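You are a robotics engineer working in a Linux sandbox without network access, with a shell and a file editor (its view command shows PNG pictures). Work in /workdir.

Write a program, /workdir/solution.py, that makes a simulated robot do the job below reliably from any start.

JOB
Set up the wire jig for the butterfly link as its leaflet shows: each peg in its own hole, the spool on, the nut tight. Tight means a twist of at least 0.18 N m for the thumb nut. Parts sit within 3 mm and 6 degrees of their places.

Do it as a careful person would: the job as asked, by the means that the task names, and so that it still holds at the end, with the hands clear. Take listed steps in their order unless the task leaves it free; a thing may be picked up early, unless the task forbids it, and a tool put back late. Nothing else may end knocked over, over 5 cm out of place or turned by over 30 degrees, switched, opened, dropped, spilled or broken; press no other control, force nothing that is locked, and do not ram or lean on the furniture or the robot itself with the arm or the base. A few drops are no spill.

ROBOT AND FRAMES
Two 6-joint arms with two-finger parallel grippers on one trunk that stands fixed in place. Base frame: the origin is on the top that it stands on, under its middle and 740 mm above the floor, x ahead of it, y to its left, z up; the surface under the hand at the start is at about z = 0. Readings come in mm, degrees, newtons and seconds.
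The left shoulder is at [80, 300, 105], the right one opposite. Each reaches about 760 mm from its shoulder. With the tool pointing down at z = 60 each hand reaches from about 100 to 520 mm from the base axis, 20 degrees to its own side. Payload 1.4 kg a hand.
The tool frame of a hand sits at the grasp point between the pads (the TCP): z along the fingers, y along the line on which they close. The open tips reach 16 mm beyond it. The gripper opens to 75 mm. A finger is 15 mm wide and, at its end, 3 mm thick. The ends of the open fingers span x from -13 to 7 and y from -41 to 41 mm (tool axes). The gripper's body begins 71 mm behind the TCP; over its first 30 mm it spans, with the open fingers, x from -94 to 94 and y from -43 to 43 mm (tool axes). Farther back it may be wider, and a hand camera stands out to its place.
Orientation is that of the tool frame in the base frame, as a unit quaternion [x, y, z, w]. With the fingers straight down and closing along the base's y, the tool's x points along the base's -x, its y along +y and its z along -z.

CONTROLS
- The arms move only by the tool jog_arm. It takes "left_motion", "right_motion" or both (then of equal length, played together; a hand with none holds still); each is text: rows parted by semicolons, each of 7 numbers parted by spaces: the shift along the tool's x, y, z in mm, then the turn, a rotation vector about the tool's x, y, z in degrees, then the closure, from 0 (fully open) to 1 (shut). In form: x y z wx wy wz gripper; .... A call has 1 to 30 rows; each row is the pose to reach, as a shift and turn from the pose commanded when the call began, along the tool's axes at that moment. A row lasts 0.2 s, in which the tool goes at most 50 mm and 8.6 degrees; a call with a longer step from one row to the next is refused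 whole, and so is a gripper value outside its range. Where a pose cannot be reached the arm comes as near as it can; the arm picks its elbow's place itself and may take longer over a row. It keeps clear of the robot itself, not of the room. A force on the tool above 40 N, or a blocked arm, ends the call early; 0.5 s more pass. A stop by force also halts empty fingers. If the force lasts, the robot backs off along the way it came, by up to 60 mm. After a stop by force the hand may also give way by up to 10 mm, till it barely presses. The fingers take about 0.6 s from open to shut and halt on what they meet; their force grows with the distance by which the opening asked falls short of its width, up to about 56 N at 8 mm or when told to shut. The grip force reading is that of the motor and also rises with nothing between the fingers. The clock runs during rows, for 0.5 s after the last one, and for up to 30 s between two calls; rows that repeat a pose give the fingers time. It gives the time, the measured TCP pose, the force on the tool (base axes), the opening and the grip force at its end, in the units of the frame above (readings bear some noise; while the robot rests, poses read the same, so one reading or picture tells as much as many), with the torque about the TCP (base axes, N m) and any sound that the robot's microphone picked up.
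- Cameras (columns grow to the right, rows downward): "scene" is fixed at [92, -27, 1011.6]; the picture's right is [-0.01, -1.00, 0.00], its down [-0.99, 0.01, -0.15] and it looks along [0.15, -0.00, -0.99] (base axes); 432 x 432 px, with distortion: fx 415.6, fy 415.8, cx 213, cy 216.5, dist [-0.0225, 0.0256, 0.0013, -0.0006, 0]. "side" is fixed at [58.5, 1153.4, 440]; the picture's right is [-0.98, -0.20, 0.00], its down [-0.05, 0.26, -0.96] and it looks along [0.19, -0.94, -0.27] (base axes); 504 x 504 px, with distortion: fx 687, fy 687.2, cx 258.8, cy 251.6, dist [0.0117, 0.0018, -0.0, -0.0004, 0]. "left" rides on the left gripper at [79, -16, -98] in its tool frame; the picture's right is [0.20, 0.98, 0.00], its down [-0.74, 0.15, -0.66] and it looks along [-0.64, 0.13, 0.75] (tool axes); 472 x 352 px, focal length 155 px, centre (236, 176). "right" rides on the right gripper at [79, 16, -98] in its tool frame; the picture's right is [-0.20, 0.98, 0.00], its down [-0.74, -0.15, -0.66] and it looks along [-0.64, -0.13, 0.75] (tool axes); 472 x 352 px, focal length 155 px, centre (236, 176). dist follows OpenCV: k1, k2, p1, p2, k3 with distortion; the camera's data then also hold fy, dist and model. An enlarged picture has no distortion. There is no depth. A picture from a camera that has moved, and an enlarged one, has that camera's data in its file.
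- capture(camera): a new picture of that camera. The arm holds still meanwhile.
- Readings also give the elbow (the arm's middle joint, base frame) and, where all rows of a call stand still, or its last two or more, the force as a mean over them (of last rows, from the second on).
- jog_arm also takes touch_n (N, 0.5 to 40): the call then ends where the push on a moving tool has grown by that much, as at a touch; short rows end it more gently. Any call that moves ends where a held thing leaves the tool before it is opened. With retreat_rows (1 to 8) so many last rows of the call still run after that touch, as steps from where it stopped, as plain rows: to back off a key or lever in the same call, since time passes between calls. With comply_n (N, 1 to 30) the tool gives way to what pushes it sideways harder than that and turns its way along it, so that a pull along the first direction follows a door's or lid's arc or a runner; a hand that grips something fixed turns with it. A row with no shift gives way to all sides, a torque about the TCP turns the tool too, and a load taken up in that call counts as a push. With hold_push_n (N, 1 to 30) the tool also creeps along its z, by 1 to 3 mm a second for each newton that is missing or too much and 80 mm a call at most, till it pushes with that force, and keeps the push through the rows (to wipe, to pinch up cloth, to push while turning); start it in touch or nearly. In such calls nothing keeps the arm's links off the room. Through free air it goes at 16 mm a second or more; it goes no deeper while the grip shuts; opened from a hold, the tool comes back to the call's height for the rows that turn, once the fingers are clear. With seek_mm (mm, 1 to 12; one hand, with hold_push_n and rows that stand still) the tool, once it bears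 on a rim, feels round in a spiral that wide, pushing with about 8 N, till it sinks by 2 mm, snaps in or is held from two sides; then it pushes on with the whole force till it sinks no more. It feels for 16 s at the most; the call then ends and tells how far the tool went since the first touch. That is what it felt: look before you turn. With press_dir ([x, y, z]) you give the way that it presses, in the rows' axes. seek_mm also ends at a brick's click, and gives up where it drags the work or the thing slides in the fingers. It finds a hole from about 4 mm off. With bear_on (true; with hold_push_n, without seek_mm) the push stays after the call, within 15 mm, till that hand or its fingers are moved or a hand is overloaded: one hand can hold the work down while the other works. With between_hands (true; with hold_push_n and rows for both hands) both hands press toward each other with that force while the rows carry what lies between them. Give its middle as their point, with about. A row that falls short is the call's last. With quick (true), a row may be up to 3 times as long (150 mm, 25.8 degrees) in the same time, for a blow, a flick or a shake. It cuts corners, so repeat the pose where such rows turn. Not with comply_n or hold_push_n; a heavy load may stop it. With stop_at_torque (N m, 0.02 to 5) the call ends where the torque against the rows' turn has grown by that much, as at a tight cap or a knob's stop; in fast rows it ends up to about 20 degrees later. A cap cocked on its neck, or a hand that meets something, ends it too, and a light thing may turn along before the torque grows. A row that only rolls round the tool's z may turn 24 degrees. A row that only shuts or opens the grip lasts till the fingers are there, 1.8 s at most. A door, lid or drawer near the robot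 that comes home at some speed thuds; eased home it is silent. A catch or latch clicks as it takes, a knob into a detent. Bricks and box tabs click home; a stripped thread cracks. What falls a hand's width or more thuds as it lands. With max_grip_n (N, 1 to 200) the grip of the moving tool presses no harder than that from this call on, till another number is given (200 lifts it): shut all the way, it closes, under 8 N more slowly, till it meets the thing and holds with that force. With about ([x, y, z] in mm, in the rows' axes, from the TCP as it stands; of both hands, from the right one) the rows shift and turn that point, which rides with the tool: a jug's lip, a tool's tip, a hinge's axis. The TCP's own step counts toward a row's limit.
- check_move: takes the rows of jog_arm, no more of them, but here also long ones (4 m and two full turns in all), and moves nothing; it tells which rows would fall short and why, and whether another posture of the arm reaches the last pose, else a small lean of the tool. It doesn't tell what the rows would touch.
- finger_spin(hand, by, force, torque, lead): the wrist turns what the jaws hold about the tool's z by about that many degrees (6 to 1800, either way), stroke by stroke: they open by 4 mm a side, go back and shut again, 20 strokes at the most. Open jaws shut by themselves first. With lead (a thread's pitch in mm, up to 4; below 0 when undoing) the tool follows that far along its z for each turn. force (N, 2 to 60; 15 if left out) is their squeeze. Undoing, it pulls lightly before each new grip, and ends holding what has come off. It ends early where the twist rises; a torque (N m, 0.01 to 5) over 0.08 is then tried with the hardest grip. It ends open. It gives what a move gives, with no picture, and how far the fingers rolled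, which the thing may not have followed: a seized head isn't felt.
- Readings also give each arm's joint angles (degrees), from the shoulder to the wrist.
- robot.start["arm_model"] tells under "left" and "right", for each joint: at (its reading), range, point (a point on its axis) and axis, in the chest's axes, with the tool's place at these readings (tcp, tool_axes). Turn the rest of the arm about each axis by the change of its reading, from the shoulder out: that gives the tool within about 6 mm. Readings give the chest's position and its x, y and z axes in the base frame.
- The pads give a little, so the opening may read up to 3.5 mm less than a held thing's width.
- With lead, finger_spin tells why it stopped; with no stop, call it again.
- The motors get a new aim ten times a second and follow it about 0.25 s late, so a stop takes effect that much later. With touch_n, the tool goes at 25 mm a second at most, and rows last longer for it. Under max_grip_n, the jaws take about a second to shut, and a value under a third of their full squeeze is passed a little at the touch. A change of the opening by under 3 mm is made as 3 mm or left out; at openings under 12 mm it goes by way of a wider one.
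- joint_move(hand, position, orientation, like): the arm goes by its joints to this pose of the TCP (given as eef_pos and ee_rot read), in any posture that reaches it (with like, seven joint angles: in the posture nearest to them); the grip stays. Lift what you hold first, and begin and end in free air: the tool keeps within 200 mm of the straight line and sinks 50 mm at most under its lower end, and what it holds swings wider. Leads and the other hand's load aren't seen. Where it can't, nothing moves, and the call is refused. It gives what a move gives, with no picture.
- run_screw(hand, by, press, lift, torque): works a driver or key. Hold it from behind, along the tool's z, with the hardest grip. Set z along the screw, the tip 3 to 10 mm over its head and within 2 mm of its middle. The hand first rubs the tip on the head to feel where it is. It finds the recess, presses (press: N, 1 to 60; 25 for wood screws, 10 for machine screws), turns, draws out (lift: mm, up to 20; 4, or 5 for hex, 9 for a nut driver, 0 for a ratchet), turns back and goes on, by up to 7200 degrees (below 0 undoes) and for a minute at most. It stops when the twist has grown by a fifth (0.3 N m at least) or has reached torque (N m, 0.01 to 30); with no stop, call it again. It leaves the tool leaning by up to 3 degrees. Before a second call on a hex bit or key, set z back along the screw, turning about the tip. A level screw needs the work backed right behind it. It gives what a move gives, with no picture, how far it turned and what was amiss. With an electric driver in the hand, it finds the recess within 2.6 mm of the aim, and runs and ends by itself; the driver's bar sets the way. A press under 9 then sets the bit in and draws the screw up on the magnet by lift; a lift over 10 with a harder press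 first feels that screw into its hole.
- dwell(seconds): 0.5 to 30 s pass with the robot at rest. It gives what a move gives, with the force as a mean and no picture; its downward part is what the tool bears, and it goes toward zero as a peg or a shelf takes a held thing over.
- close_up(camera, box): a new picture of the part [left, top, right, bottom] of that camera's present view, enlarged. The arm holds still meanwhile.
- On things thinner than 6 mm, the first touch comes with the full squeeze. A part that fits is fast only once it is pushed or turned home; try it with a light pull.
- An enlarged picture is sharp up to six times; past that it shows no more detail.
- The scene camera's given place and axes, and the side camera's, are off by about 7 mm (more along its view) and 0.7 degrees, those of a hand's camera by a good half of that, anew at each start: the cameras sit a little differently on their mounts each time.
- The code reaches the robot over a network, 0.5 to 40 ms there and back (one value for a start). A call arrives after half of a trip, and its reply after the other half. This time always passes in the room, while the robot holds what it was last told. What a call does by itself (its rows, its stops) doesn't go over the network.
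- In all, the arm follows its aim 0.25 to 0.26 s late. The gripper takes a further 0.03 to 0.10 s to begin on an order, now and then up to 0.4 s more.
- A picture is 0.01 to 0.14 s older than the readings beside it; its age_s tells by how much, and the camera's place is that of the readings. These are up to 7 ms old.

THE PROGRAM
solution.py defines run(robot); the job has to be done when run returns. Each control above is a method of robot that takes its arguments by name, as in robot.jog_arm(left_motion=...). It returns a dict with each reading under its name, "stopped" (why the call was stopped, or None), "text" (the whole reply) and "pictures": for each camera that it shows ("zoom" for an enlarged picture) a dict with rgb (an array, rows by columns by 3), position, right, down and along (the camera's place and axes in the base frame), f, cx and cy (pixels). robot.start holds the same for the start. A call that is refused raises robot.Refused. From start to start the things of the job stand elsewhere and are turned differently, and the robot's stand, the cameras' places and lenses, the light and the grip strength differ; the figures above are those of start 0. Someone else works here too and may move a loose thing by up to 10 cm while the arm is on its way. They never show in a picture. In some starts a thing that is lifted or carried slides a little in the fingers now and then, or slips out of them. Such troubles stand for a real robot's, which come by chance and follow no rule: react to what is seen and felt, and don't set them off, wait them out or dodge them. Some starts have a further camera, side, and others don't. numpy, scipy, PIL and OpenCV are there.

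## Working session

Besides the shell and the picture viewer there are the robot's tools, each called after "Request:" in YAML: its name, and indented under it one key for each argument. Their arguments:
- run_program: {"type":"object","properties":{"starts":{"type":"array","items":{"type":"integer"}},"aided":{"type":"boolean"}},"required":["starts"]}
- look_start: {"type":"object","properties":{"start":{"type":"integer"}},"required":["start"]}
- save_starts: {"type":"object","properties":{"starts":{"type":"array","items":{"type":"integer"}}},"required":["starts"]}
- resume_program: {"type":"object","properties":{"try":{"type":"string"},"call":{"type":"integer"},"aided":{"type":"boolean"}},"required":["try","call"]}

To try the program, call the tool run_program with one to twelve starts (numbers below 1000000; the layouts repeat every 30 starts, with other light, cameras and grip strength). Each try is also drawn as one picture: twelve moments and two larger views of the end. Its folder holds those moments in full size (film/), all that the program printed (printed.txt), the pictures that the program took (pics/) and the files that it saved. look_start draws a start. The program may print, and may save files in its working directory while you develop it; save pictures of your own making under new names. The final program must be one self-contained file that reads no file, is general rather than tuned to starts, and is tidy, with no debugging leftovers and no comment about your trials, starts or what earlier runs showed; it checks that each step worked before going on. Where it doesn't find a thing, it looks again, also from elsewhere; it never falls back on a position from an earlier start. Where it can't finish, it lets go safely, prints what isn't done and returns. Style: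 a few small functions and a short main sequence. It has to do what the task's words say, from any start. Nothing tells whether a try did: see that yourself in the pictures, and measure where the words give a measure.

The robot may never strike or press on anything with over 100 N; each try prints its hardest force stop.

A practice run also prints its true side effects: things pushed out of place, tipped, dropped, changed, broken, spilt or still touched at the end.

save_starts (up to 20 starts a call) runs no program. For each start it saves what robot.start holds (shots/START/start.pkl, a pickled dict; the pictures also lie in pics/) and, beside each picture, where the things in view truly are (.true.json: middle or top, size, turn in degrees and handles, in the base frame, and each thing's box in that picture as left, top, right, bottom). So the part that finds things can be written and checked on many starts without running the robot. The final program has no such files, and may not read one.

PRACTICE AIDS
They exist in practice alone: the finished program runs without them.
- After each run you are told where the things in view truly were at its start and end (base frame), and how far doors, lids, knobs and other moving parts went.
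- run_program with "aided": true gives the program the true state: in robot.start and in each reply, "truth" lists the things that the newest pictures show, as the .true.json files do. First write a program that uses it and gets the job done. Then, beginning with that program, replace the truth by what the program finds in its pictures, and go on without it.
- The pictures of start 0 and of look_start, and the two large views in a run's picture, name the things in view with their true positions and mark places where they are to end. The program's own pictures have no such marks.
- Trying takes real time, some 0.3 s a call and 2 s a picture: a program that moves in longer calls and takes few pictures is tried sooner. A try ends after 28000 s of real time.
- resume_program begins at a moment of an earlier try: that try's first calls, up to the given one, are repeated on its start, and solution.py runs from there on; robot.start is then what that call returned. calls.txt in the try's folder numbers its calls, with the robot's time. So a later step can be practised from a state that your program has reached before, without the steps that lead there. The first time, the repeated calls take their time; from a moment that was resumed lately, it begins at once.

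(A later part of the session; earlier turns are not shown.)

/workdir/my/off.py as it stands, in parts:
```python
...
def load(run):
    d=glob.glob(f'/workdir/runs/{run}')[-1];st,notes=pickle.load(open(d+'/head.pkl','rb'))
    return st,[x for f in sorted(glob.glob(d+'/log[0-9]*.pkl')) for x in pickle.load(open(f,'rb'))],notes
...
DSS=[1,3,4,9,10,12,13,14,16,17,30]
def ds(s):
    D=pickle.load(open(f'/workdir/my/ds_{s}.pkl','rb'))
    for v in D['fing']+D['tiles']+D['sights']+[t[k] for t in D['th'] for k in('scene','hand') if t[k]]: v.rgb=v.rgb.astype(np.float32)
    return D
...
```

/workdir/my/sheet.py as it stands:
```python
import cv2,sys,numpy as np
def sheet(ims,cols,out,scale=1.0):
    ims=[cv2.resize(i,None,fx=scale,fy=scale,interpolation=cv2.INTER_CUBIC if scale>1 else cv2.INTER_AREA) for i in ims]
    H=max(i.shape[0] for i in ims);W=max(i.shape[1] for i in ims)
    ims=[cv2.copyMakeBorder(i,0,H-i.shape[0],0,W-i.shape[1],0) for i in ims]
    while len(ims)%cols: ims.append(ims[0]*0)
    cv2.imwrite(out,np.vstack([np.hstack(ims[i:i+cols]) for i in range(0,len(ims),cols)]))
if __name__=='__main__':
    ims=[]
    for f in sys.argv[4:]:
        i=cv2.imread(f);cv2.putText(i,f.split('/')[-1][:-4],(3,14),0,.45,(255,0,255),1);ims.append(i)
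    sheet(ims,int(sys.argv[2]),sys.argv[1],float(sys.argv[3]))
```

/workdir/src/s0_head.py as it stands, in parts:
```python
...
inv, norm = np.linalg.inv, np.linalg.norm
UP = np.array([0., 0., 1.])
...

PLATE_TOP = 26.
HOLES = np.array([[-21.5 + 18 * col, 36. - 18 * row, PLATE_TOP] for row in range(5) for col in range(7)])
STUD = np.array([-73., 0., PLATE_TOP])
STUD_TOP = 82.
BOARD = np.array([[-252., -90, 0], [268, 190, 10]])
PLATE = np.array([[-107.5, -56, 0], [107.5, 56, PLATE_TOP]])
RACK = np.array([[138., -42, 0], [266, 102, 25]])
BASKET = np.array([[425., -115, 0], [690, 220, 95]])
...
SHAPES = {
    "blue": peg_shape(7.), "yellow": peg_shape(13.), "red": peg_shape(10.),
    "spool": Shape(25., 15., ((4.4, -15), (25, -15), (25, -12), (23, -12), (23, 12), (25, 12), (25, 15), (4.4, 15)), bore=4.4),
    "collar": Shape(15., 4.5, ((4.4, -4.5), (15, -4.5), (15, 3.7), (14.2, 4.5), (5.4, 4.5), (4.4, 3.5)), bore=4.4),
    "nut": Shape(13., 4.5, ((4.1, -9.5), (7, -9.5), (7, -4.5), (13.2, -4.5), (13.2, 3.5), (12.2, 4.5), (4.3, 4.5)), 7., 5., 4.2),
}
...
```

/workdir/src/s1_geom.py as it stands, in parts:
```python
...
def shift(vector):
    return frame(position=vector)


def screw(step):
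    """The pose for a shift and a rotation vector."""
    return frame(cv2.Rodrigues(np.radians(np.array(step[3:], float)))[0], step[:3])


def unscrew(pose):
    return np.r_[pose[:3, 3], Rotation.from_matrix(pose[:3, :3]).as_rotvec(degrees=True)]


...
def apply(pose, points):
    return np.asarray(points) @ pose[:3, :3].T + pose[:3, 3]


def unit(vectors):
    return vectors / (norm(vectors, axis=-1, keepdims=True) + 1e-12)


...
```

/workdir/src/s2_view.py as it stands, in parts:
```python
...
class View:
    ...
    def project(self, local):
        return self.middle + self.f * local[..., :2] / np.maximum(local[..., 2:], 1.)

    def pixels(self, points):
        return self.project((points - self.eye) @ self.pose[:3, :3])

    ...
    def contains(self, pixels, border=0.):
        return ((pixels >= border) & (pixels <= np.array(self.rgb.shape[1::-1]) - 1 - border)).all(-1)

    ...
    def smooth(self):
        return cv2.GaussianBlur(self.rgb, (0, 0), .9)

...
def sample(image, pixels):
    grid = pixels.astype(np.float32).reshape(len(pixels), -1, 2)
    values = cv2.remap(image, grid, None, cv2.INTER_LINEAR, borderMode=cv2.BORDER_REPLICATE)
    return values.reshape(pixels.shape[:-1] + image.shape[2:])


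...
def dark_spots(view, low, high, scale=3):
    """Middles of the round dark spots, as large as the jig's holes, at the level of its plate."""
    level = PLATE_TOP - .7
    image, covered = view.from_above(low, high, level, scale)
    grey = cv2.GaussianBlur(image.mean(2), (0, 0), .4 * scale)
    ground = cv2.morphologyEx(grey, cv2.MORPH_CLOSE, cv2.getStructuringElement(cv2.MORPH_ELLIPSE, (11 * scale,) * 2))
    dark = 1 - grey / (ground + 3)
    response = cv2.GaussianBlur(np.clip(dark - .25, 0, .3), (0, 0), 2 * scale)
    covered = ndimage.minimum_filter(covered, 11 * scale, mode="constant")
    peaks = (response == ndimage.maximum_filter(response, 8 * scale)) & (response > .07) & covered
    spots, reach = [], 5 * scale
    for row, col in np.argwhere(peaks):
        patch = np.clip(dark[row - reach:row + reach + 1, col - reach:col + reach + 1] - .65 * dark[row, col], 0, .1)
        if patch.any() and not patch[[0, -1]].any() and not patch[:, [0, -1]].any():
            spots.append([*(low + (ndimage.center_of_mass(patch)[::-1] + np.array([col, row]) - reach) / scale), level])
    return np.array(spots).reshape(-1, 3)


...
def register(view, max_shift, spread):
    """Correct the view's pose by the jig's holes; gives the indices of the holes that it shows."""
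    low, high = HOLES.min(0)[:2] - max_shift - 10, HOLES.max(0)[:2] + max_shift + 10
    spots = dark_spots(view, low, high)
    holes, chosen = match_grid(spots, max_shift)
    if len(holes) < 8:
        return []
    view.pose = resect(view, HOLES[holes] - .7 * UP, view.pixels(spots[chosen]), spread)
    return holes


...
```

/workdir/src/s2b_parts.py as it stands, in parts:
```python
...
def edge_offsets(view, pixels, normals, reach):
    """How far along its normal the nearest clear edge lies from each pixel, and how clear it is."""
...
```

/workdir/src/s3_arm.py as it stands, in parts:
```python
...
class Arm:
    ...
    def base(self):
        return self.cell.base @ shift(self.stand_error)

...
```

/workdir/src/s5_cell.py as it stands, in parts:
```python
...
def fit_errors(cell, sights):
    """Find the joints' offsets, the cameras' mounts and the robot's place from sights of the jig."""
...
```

View /workdir/my/a.png

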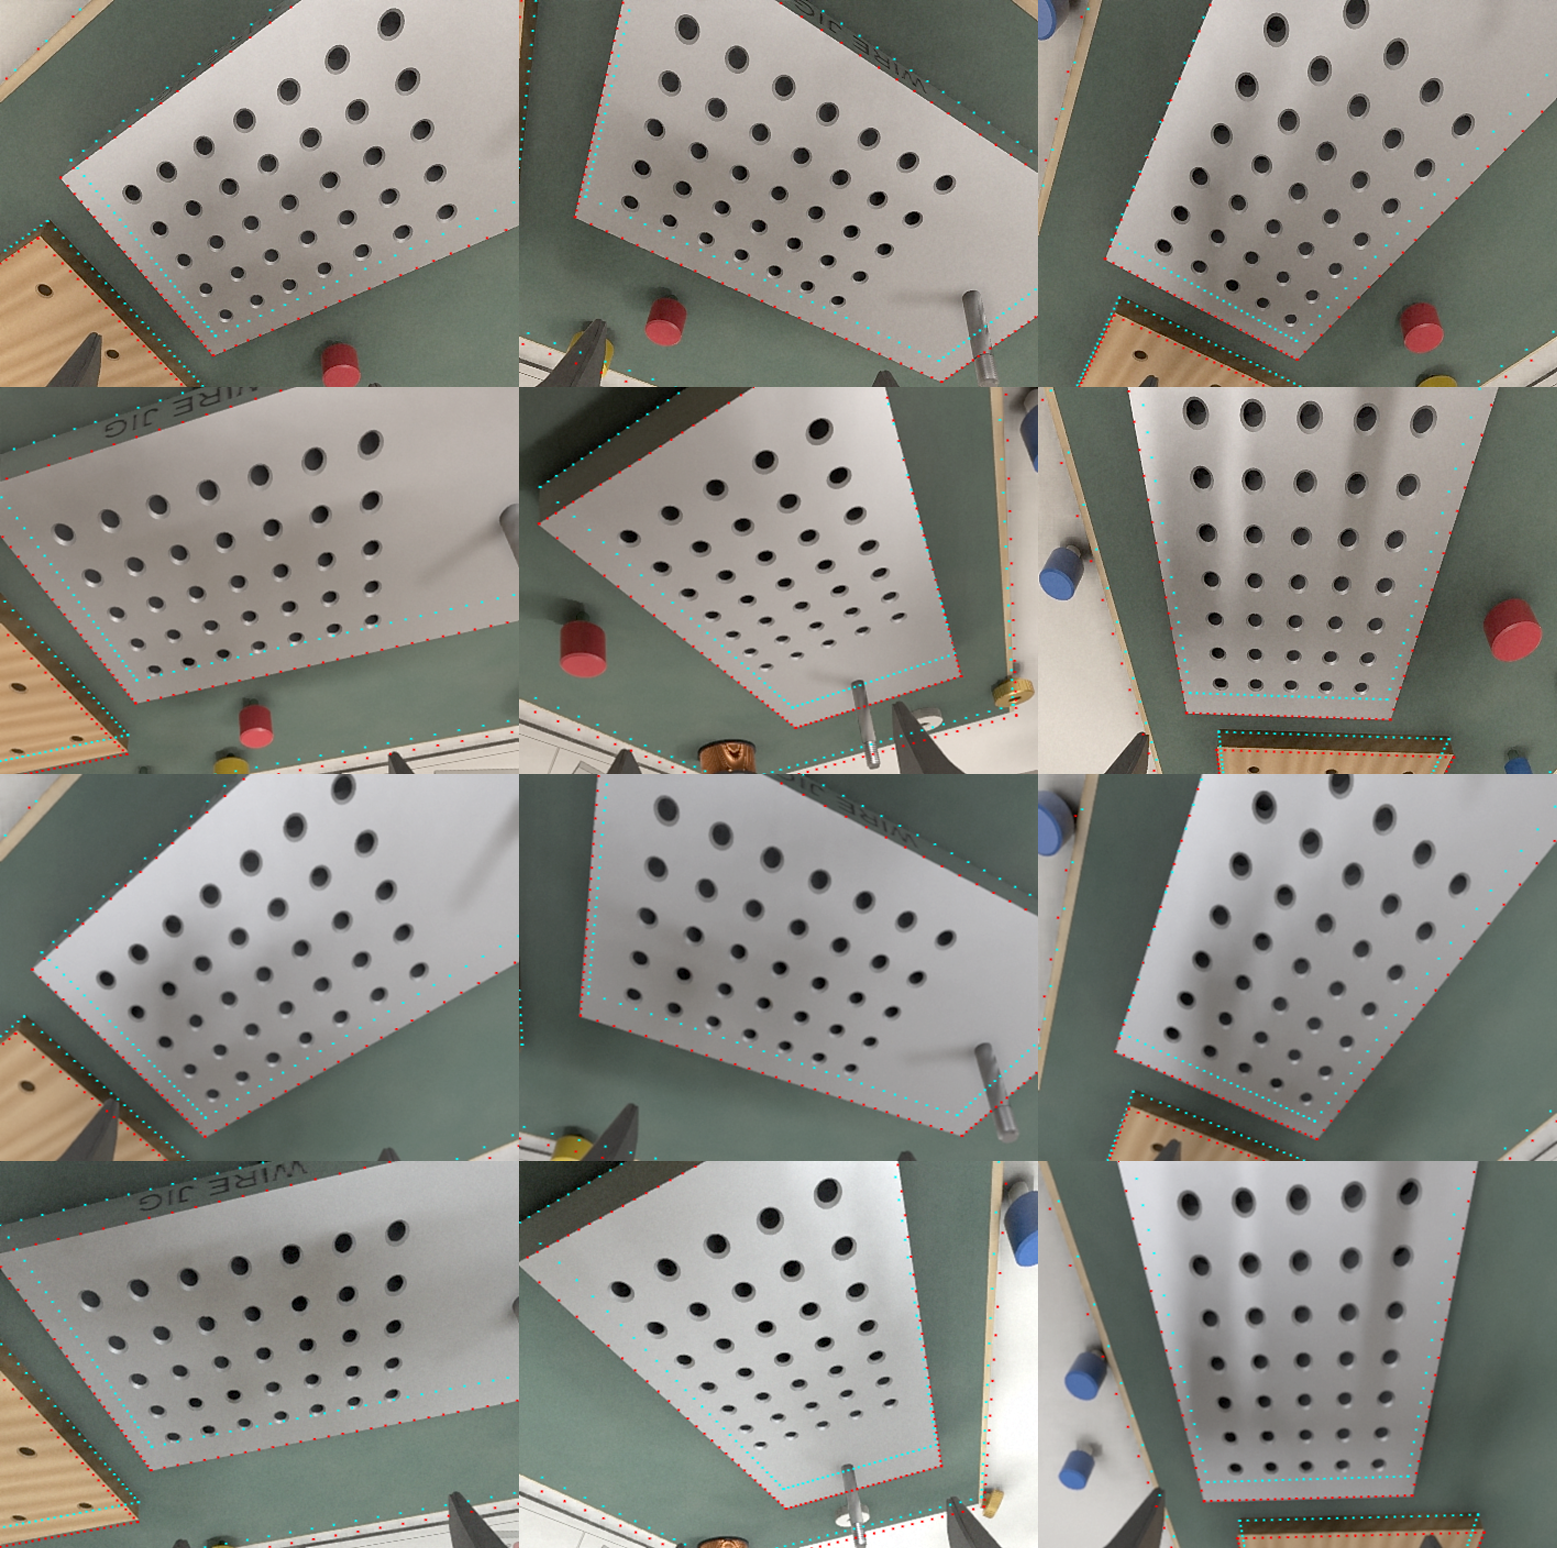

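```bash
cd /workdir && cat > my/t.py <<'E'
exec(open('/workdir/my/off.py').read())
V=[v for s in DSS for v in ds(s)['sights']]
def scan(name,mk,A,Z,views=V):
    S=np.zeros((len(A),len(Z)))
    for v in views:
        P=np.array([[mk(a,z) for z in Z] for a in A]) # A,Z,N,3
        px=v.pixels(P);ok=v.contains(px,4).all((0,1))
        if ok.sum()<3: continue
        t=unit(np.gradient(px,axis=2));n=t[...,::-1]*[1,-1];px=px[:,:,ok];n=n[:,:,ok]
        a,b=sample(v.smooth,px+n*.7),sample(v.smooth,px-n*.7)
        S+=np.sqrt(norm(a-b,axis=-1)/(25+(a+b).mean(-1)/2)).sum(-1)
    S=S/S.max();pk=np.argwhere((S==ndimage.maximum_filter(S,7)));pk=sorted(pk,key=lambda p:-S[tuple(p)])[:3]
    print(name,[(round(A[i],2),round(Z[j],2),round(S[i,j],2)) for i,j in pk])
L=np.linspace
r=lambda a,b:np.arange(a,b,.25)
scan('plate near',lambda a,z:L([-100,a,z],[100,a,z],40),r(-60,-52),r(0,30))
scan('plate near bottom',lambda a,z:L([-100,a,z],[100,a,z],40),[-56.],r(0,14))
scan('plate end bottom',lambda a,z:L([a,-50,z],[a,50,z],40),[107.5],r(0,14))
scan('board near',lambda a,z:L([-200,a,z],[200,a,z],60),r(-96,-80),r(-6,14))
scan('rack side',lambda a,z:L([a,-30,z],[a,90,z],30),r(130,146),r(0,30))
scan('rack near',lambda a,z:L([145,a,z],[250,a,z],30),r(-48,-34),r(0,30))
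ims=[]
for v in V:
    px=v.pixels(np.array([[-73,0,26],[-73,0,82.]]))
    if v.contains(px,10).all() and len(ims)<14:
        xs,zs=np.meshgrid(np.arange(-10,10,.2),np.arange(90,20,-.2));d=unit(np.cross(UP,v.eye-STUD))
        im=sample(v.rgb,v.pixels(np.array([-73,0,0])+xs[...,None]*d+zs[...,None]*UP))[...,::-1].astype(np.uint8).copy()
        for z in (26,62,78,82): im[int((90-z)*5),:15]=(0,0,255)
        im[::10,[30,70]]=(0,255,0);ims.append(im)
sheet(ims,14,'/workdir/my/a.png')
E
python3 my/t.py
```

```text
plate near [(np.float64(-56.25), np.float64(26.5), np.float64(1.0)), (np.float64(-56.0), np.float64(10.5), np.float64(0.35)), (np.float64(-56.5), np.float64(14.25), np.float64(0.32))]
plate near bottom [(-56.0, np.float64(10.5), np.float64(1.0)), (-56.0, np.float64(13.5), np.float64(0.87))]
plate end bottom [(107.5, np.float64(1.5), np.float64(1.0)), (107.5, np.float64(10.0), np.float64(0.87))]
board near [(np.float64(-85.75), np.float64(7.5), np.float64(1.0)), (np.float64(-90.5), np.float64(1.25), np.float64(0.53)), (np.float64(-90.0), np.float64(5.75), np.float64(0.52))]
rack side [(np.float64(137.75), np.float64(22.25), np.float64(1.0)), (np.float64(138.0), np.float64(7.75), np.float64(0.64)), (np.float64(130.0), np.float64(2.5), np.float64(0.24))]
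rack near [(np.float64(-42.25), np.float64(23.25), np.float64(1.0)), (np.float64(-42.25), np.float64(10.0), np.float64(0.58)), (np.float64(-40.75), np.float64(5.75), np.float64(0.58))]
```

View /workdir/my/a.png

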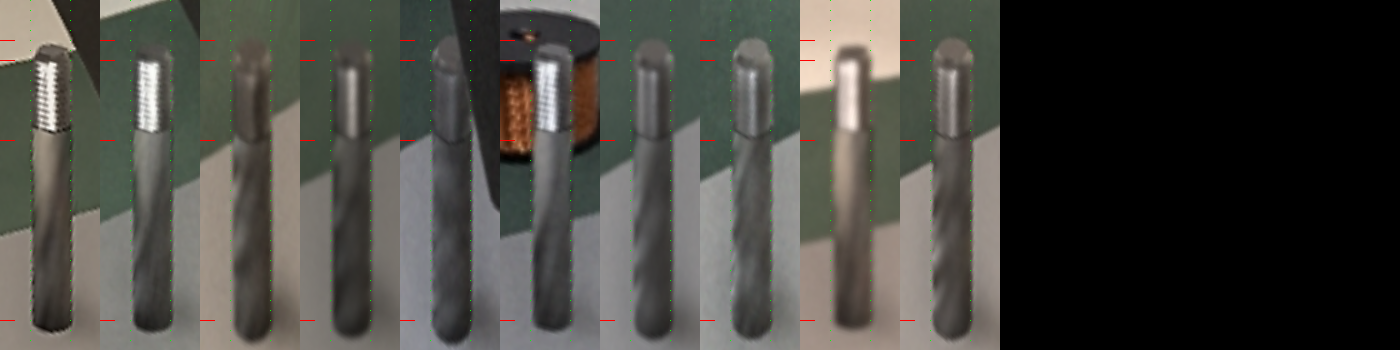

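```bash
cd /workdir && sed -i 's/^PLATE_TOP = 26./PLATE_TOP = 28./; s/STUD = np.array(\[-73., 0., PLATE_TOP\])/STUD = np.array([-72.5, 0., PLATE_TOP])/' src/s0_head.py && sed -i 's/level = PLATE_TOP - .7/level = PLATE_TOP - 1/; s/HOLES\[holes\] - .7 \* UP/HOLES[holes] - UP/' src/s2_view.py && cat > my/t.py <<'E'
exec(open('/workdir/my/off.py').read())
F=[]
for s in DSS:
    D=pickle.load(open(f'/workdir/my/ds_{s}.pkl','rb'))
    if not D.get('lifted'):
        for v in D['tiles']+D['sights']+[t['scene'] for t in D['th']]: v.pose=shift(UP*2.3)@v.pose
        D['cell'].scene_pose=shift(UP*2.3)@D['cell'].scene_pose;D['lifted']=1
    fit_errors(D['cell'],D['sights'])
    pickle.dump(D,open(f'/workdir/my/ds_{s}.pkl','wb'))
    for v in D['fing']: v.rgb=v.rgb.astype(np.float32);F.append((s,v))
def edges(p):
    c=np.array([[7,p[0],-16],[7,p[1],p[2]],[7,p[3],16],[7,0,16],[p[4],0,16],[p[5],0,-14]])+[0,37.5,0]
    P,T=[],[]
    for sg in(1,-1):
        for a,b,n in zip(c,c[1:],(10,10,3,8,16)):
            P.append(np.linspace(a,b,n+2)[1:-1]*[1,sg,1]);T.append(np.tile((b-a)*[1,sg,1]*sg,(n,1)))
    return np.vstack(P),unit(np.vstack(T))
p=np.array([14,5,0,2.5,-4,-33.]);E=[]
for s,v in F:
    P,T=edges(p);loc=apply(inv(v.arm.mount),P);px=v.project(loc);n=unit(v.project(apply(inv(v.arm.mount),P+T*.1))-px)[:,::-1]*[1,-1]
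    g=np.log(v.smooth.mean(2)+10);e=np.zeros(3)
    for step in(2.5,.8):
        tr=e+step*np.array(list(itertools.product(range(-5,6),repeat=3)))*[1,1,1.5]
        q=v.project(loc-tr[:,None]);c=np.tanh(3*(sample(g,q+n*step*3)-sample(g,q-n*step*3))).mean(1);e=tr[np.abs(c).argmax()]
    E.append(np.r_[e,0,0,0]);sg=c[np.abs(c).argmax()]
print(sg)
E=np.array(E)
for reach in(6,4,3,2,2):
    obs=[]
    for (s,v),e in zip(F,E):
        P,T=edges(p);M=inv(v.arm.mount@screw(e));px=v.project(apply(M,P));n=unit(v.project(apply(M,P+T*.1))-px)[:,::-1]*[1,-1]
        o,c=edge_offsets(v,px,n,reach);obs.append((px+n*o[:,None],n,c))
    def res(x):
        P,T=edges(x[:6]);r=[]
        for (s,v),e,(t,n,c) in zip(F,x[6:].reshape(-1,6),obs):
            r+=[((v.project(apply(inv(v.arm.mount@screw(e)),P))-t)*n).sum(1)*c/.5,e/[6,6,8,.4,.4,.4]]
        return np.concatenate(r)
    x=least_squares(res,np.r_[p,E.ravel()],loss='soft_l1',max_nfev=12);p=x.x[:6];E=x.x[6:].reshape(-1,6);print(p,np.median(np.abs(x.fun))*.5)
d=[]
for (s,v),e in zip(F,E):
    k=v.arm.mount_error;dd=unscrew(v.arm.mount@screw(k)@inv(v.arm.mount@screw(e)));d.append(dd);print(s,v.arm.name,e,k,dd[:3])
d=np.array(d);print(E[::2].mean(0),E[1::2].mean(0),E.std(0));print(d[::2].mean(0),d[1::2].mean(0),d.std(0))
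E
python3 my/t.py
```

```text
-0.8236685
[  8.85   5.9   -2.93   2.72  -5.29 -27.57] 0.2728542631381361
[  8.91   6.79  -7.6    2.71  -5.03 -28.5 ] 0.2017117036991446
[  9.18   7.36 -10.91   2.72  -5.01 -28.52] 0.17316522704320103
[  9.38   7.35 -10.78   2.72  -5.   -28.53] 0.12959641338600064
[  9.38   7.35 -10.78   2.72  -5.   -28.53] 0.1305159313065428
1 left [-3.25  2.45 -2.7   0.33  0.52  0.13] [-2.77  3.02 -2.14  0.24  0.12  0.14] [-1.04 -0.22 -0.07]
1 right [ 0.35  1.53  4.25  0.47 -0.34  0.12] [ 0.    3.8   4.15  0.46 -0.02  0.07] [-1.7  -0.01 -1.58]
3 left [-2.09 -1.38 -6.03  0.68  0.25  0.18] [-2.18  0.15 -7.16  0.41  0.06  0.17] [-0.97 -0.33 -2.25]
3 right [-1.31 -1.42  4.66 -0.2  -0.81  0.1 ] [-2.78  1.71  4.73  0.19  0.01  0.07] [-1.75 -0.09 -1.5 ]
4 left [-4.51  3.82 11.26  0.14 -0.04 -0.39] [-3.2   4.48 11.44  0.   -0.02 -0.01] [-0.55  1.56 -0.48]
4 right [-1.6   4.96  1.08  0.03  0.06  0.2 ] [-1.01  6.69  1.21  0.05  0.29  0.34] [-1.55  0.83 -1.02]
9 left [-1.99  1.82  4.09  0.5   0.14  0.32] [-1.79  3.15  4.05  0.21  0.21  0.21] [-1.36  0.64 -1.29]
9 right [-0.53 -1.9  -8.81  0.43  0.08  0.59] [-0.18 -0.41 -8.13  0.2   0.2   0.24] [-2.07  0.2  -0.81]
10 left [-6.37  0.33 -3.49  0.3   0.86 -0.1 ] [-3.9   3.63 -3.89  0.41  0.14  0.2 ] [-1.87  1.27 -2.27]
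10 right [ 0.32 -2.06  4.97 -0.   -0.61  0.46] [-0.84  0.54  4.7   0.16  0.1   0.09] [-1.55  0.01 -1.69]
12 left [-3.62 -0.12  0.48  0.44  0.24  0.41] [-3.63  2.91 -0.49  0.55  0.32  0.27] [-1.39  0.46 -2.58]
12 right [-0.38  0.    9.86  0.26  0.26 -0.04] [0.88 3.89 8.9  0.28 0.35 0.25] [-2.51  0.98 -3.25]
13 left [-0.45 -1.85 -3.93  0.29  0.27  0.1 ] [-0.28  0.   -4.67  0.12  0.07  0.05] [-1.24 -0.04 -2.02]
13 right [-0.81 -2.21  2.48  0.24 -0.16  0.45] [-1.75  1.95  1.51  0.16  0.32  0.3 ] [-2.59 -0.44 -3.59]
14 left [-0.99 -0.21 -0.54  0.05  0.01  0.23] [-0.78  1.97 -0.67 -0.15 -0.05 -0.05] [-1.84  0.46 -1.81]
14 right [-2.   -2.25  5.42  0.47 -0.14 -0.13] [-0.95  2.39  3.81  0.41 -0.01  0.08] [-2.76  0.79 -4.36]
16 left [ 2.44 -1.24 -3.56  0.07  0.17  0.02] [ 2.93  0.3  -3.4   0.2   0.21  0.16] [-0.9   0.78 -0.7 ]
16 right [-3.47 -2.22 -1.26  0.37 -0.14  0.36] [-3.18  0.99 -2.38  0.47  0.22  0.37] [-1.69  0.77 -2.82]
17 left [-2.19  2.07  4.29 -0.04 -0.03 -0.17] [-2.08  4.08  3.64 -0.2  -0.06 -0.03] [-1.32  0.35 -2.03]
17 right [-4.15  2.17  7.87  0.53 -0.86 -0.09] [-5.19  5.    7.    0.62 -0.17 -0.05] [-1.43  0.11 -2.45]
30 left [-1.33 -1.41  0.58  0.45  0.29 -0.17] [-0.36  0.73 -0.08  0.22 -0.04 -0.04] [-1.48  0.58 -2.22]
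30 right [ 0.28 -3.16 -3.65  0.76  0.22  0.12] [ 1.36 -0.66 -4.36  0.51  0.08  0.12] [-1.97  0.37 -2.55]
[-2.21  0.39  0.04  0.29  0.24  0.05] [-1.21 -0.6   2.44  0.3  -0.22  0.2 ] [1.92 2.17 5.07 0.24 0.39 0.24]
[-1.27  0.5  -1.61  0.06 -0.12  0.14] [-1.96  0.32 -2.33 -0.24 -0.04 -0.24] [0.54 0.51 1.01 0.26 0.15 0.32]
```

```bash
cd /workdir && cat > my/t.py <<'E'
exec(open('/workdir/my/off.py').read())
im=np.full((700,1000,3),255,np.uint8)
P=lambda p:(int(450+p[0]),int(300-p[1]))
for b in(BOARD,PLATE,RACK,BASKET):cv2.rectangle(im,P(b[0]),P(b[1]),(0,0,0))
col=dict(blue=(255,0,0),red=(0,0,255),yellow=(0,200,220),nut=(0,120,160),collar=(150,150,150),spool=(0,0,0))
for s in DSS:
    D=ds(s);c=D['cell']
    for t in D['th']: cv2.circle(im,P(t['X']),int(SHAPES[t['kind']].radius),col[t['kind']],2 if t['tilt'] else 1)
    for a in c.arms: cv2.putText(im,f'{a.name[0]}{s}',P(a.foot),0,.4,(0,128,0))
    cv2.putText(im,f'p{s}',P(c.base[:3,3]),0,.4,(128,0,128))
cv2.line(im,P((-235,212)),P((270,212)),(0,0,0),2)
cv2.imwrite('/workdir/my/a.png',im)
a=c.arms[0];print(a.points,a.axes,a.limits,a.home,a.home_pose)
E
python3 my/t.py
```

```text
[[ 60.  299.9  64.1]
 [ 80.  299.8 105. ]
 [190.7 299.2 344.7]
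 [441.7 297.9 370.3]
 [481.8 297.7 296.6]
 [442.6 297.6 261. ]] [[ 0.    0.   -1.  ]
 [ 0.01  1.    0.  ]
 [ 0.01  1.    0.  ]
 [ 0.01  1.    0.  ]
 [ 1.   -0.01  0.01]
 [-0.01  0.01  1.  ]] [[-148.  173.]
 [ -88.  118.]
 [   2.  175.]
 [ -88.   88.]
 [   2.  178.]
 [-118.  118.]] [ 0.3  24.8  73.13 81.59 89.49  0.83] [[ -1.    -0.01   0.01 399.7 ]
 [ -0.01   1.    -0.01 296.  ]
 [ -0.01  -0.01  -1.   129.7 ]
 [  0.     0.     0.     1.  ]]
```

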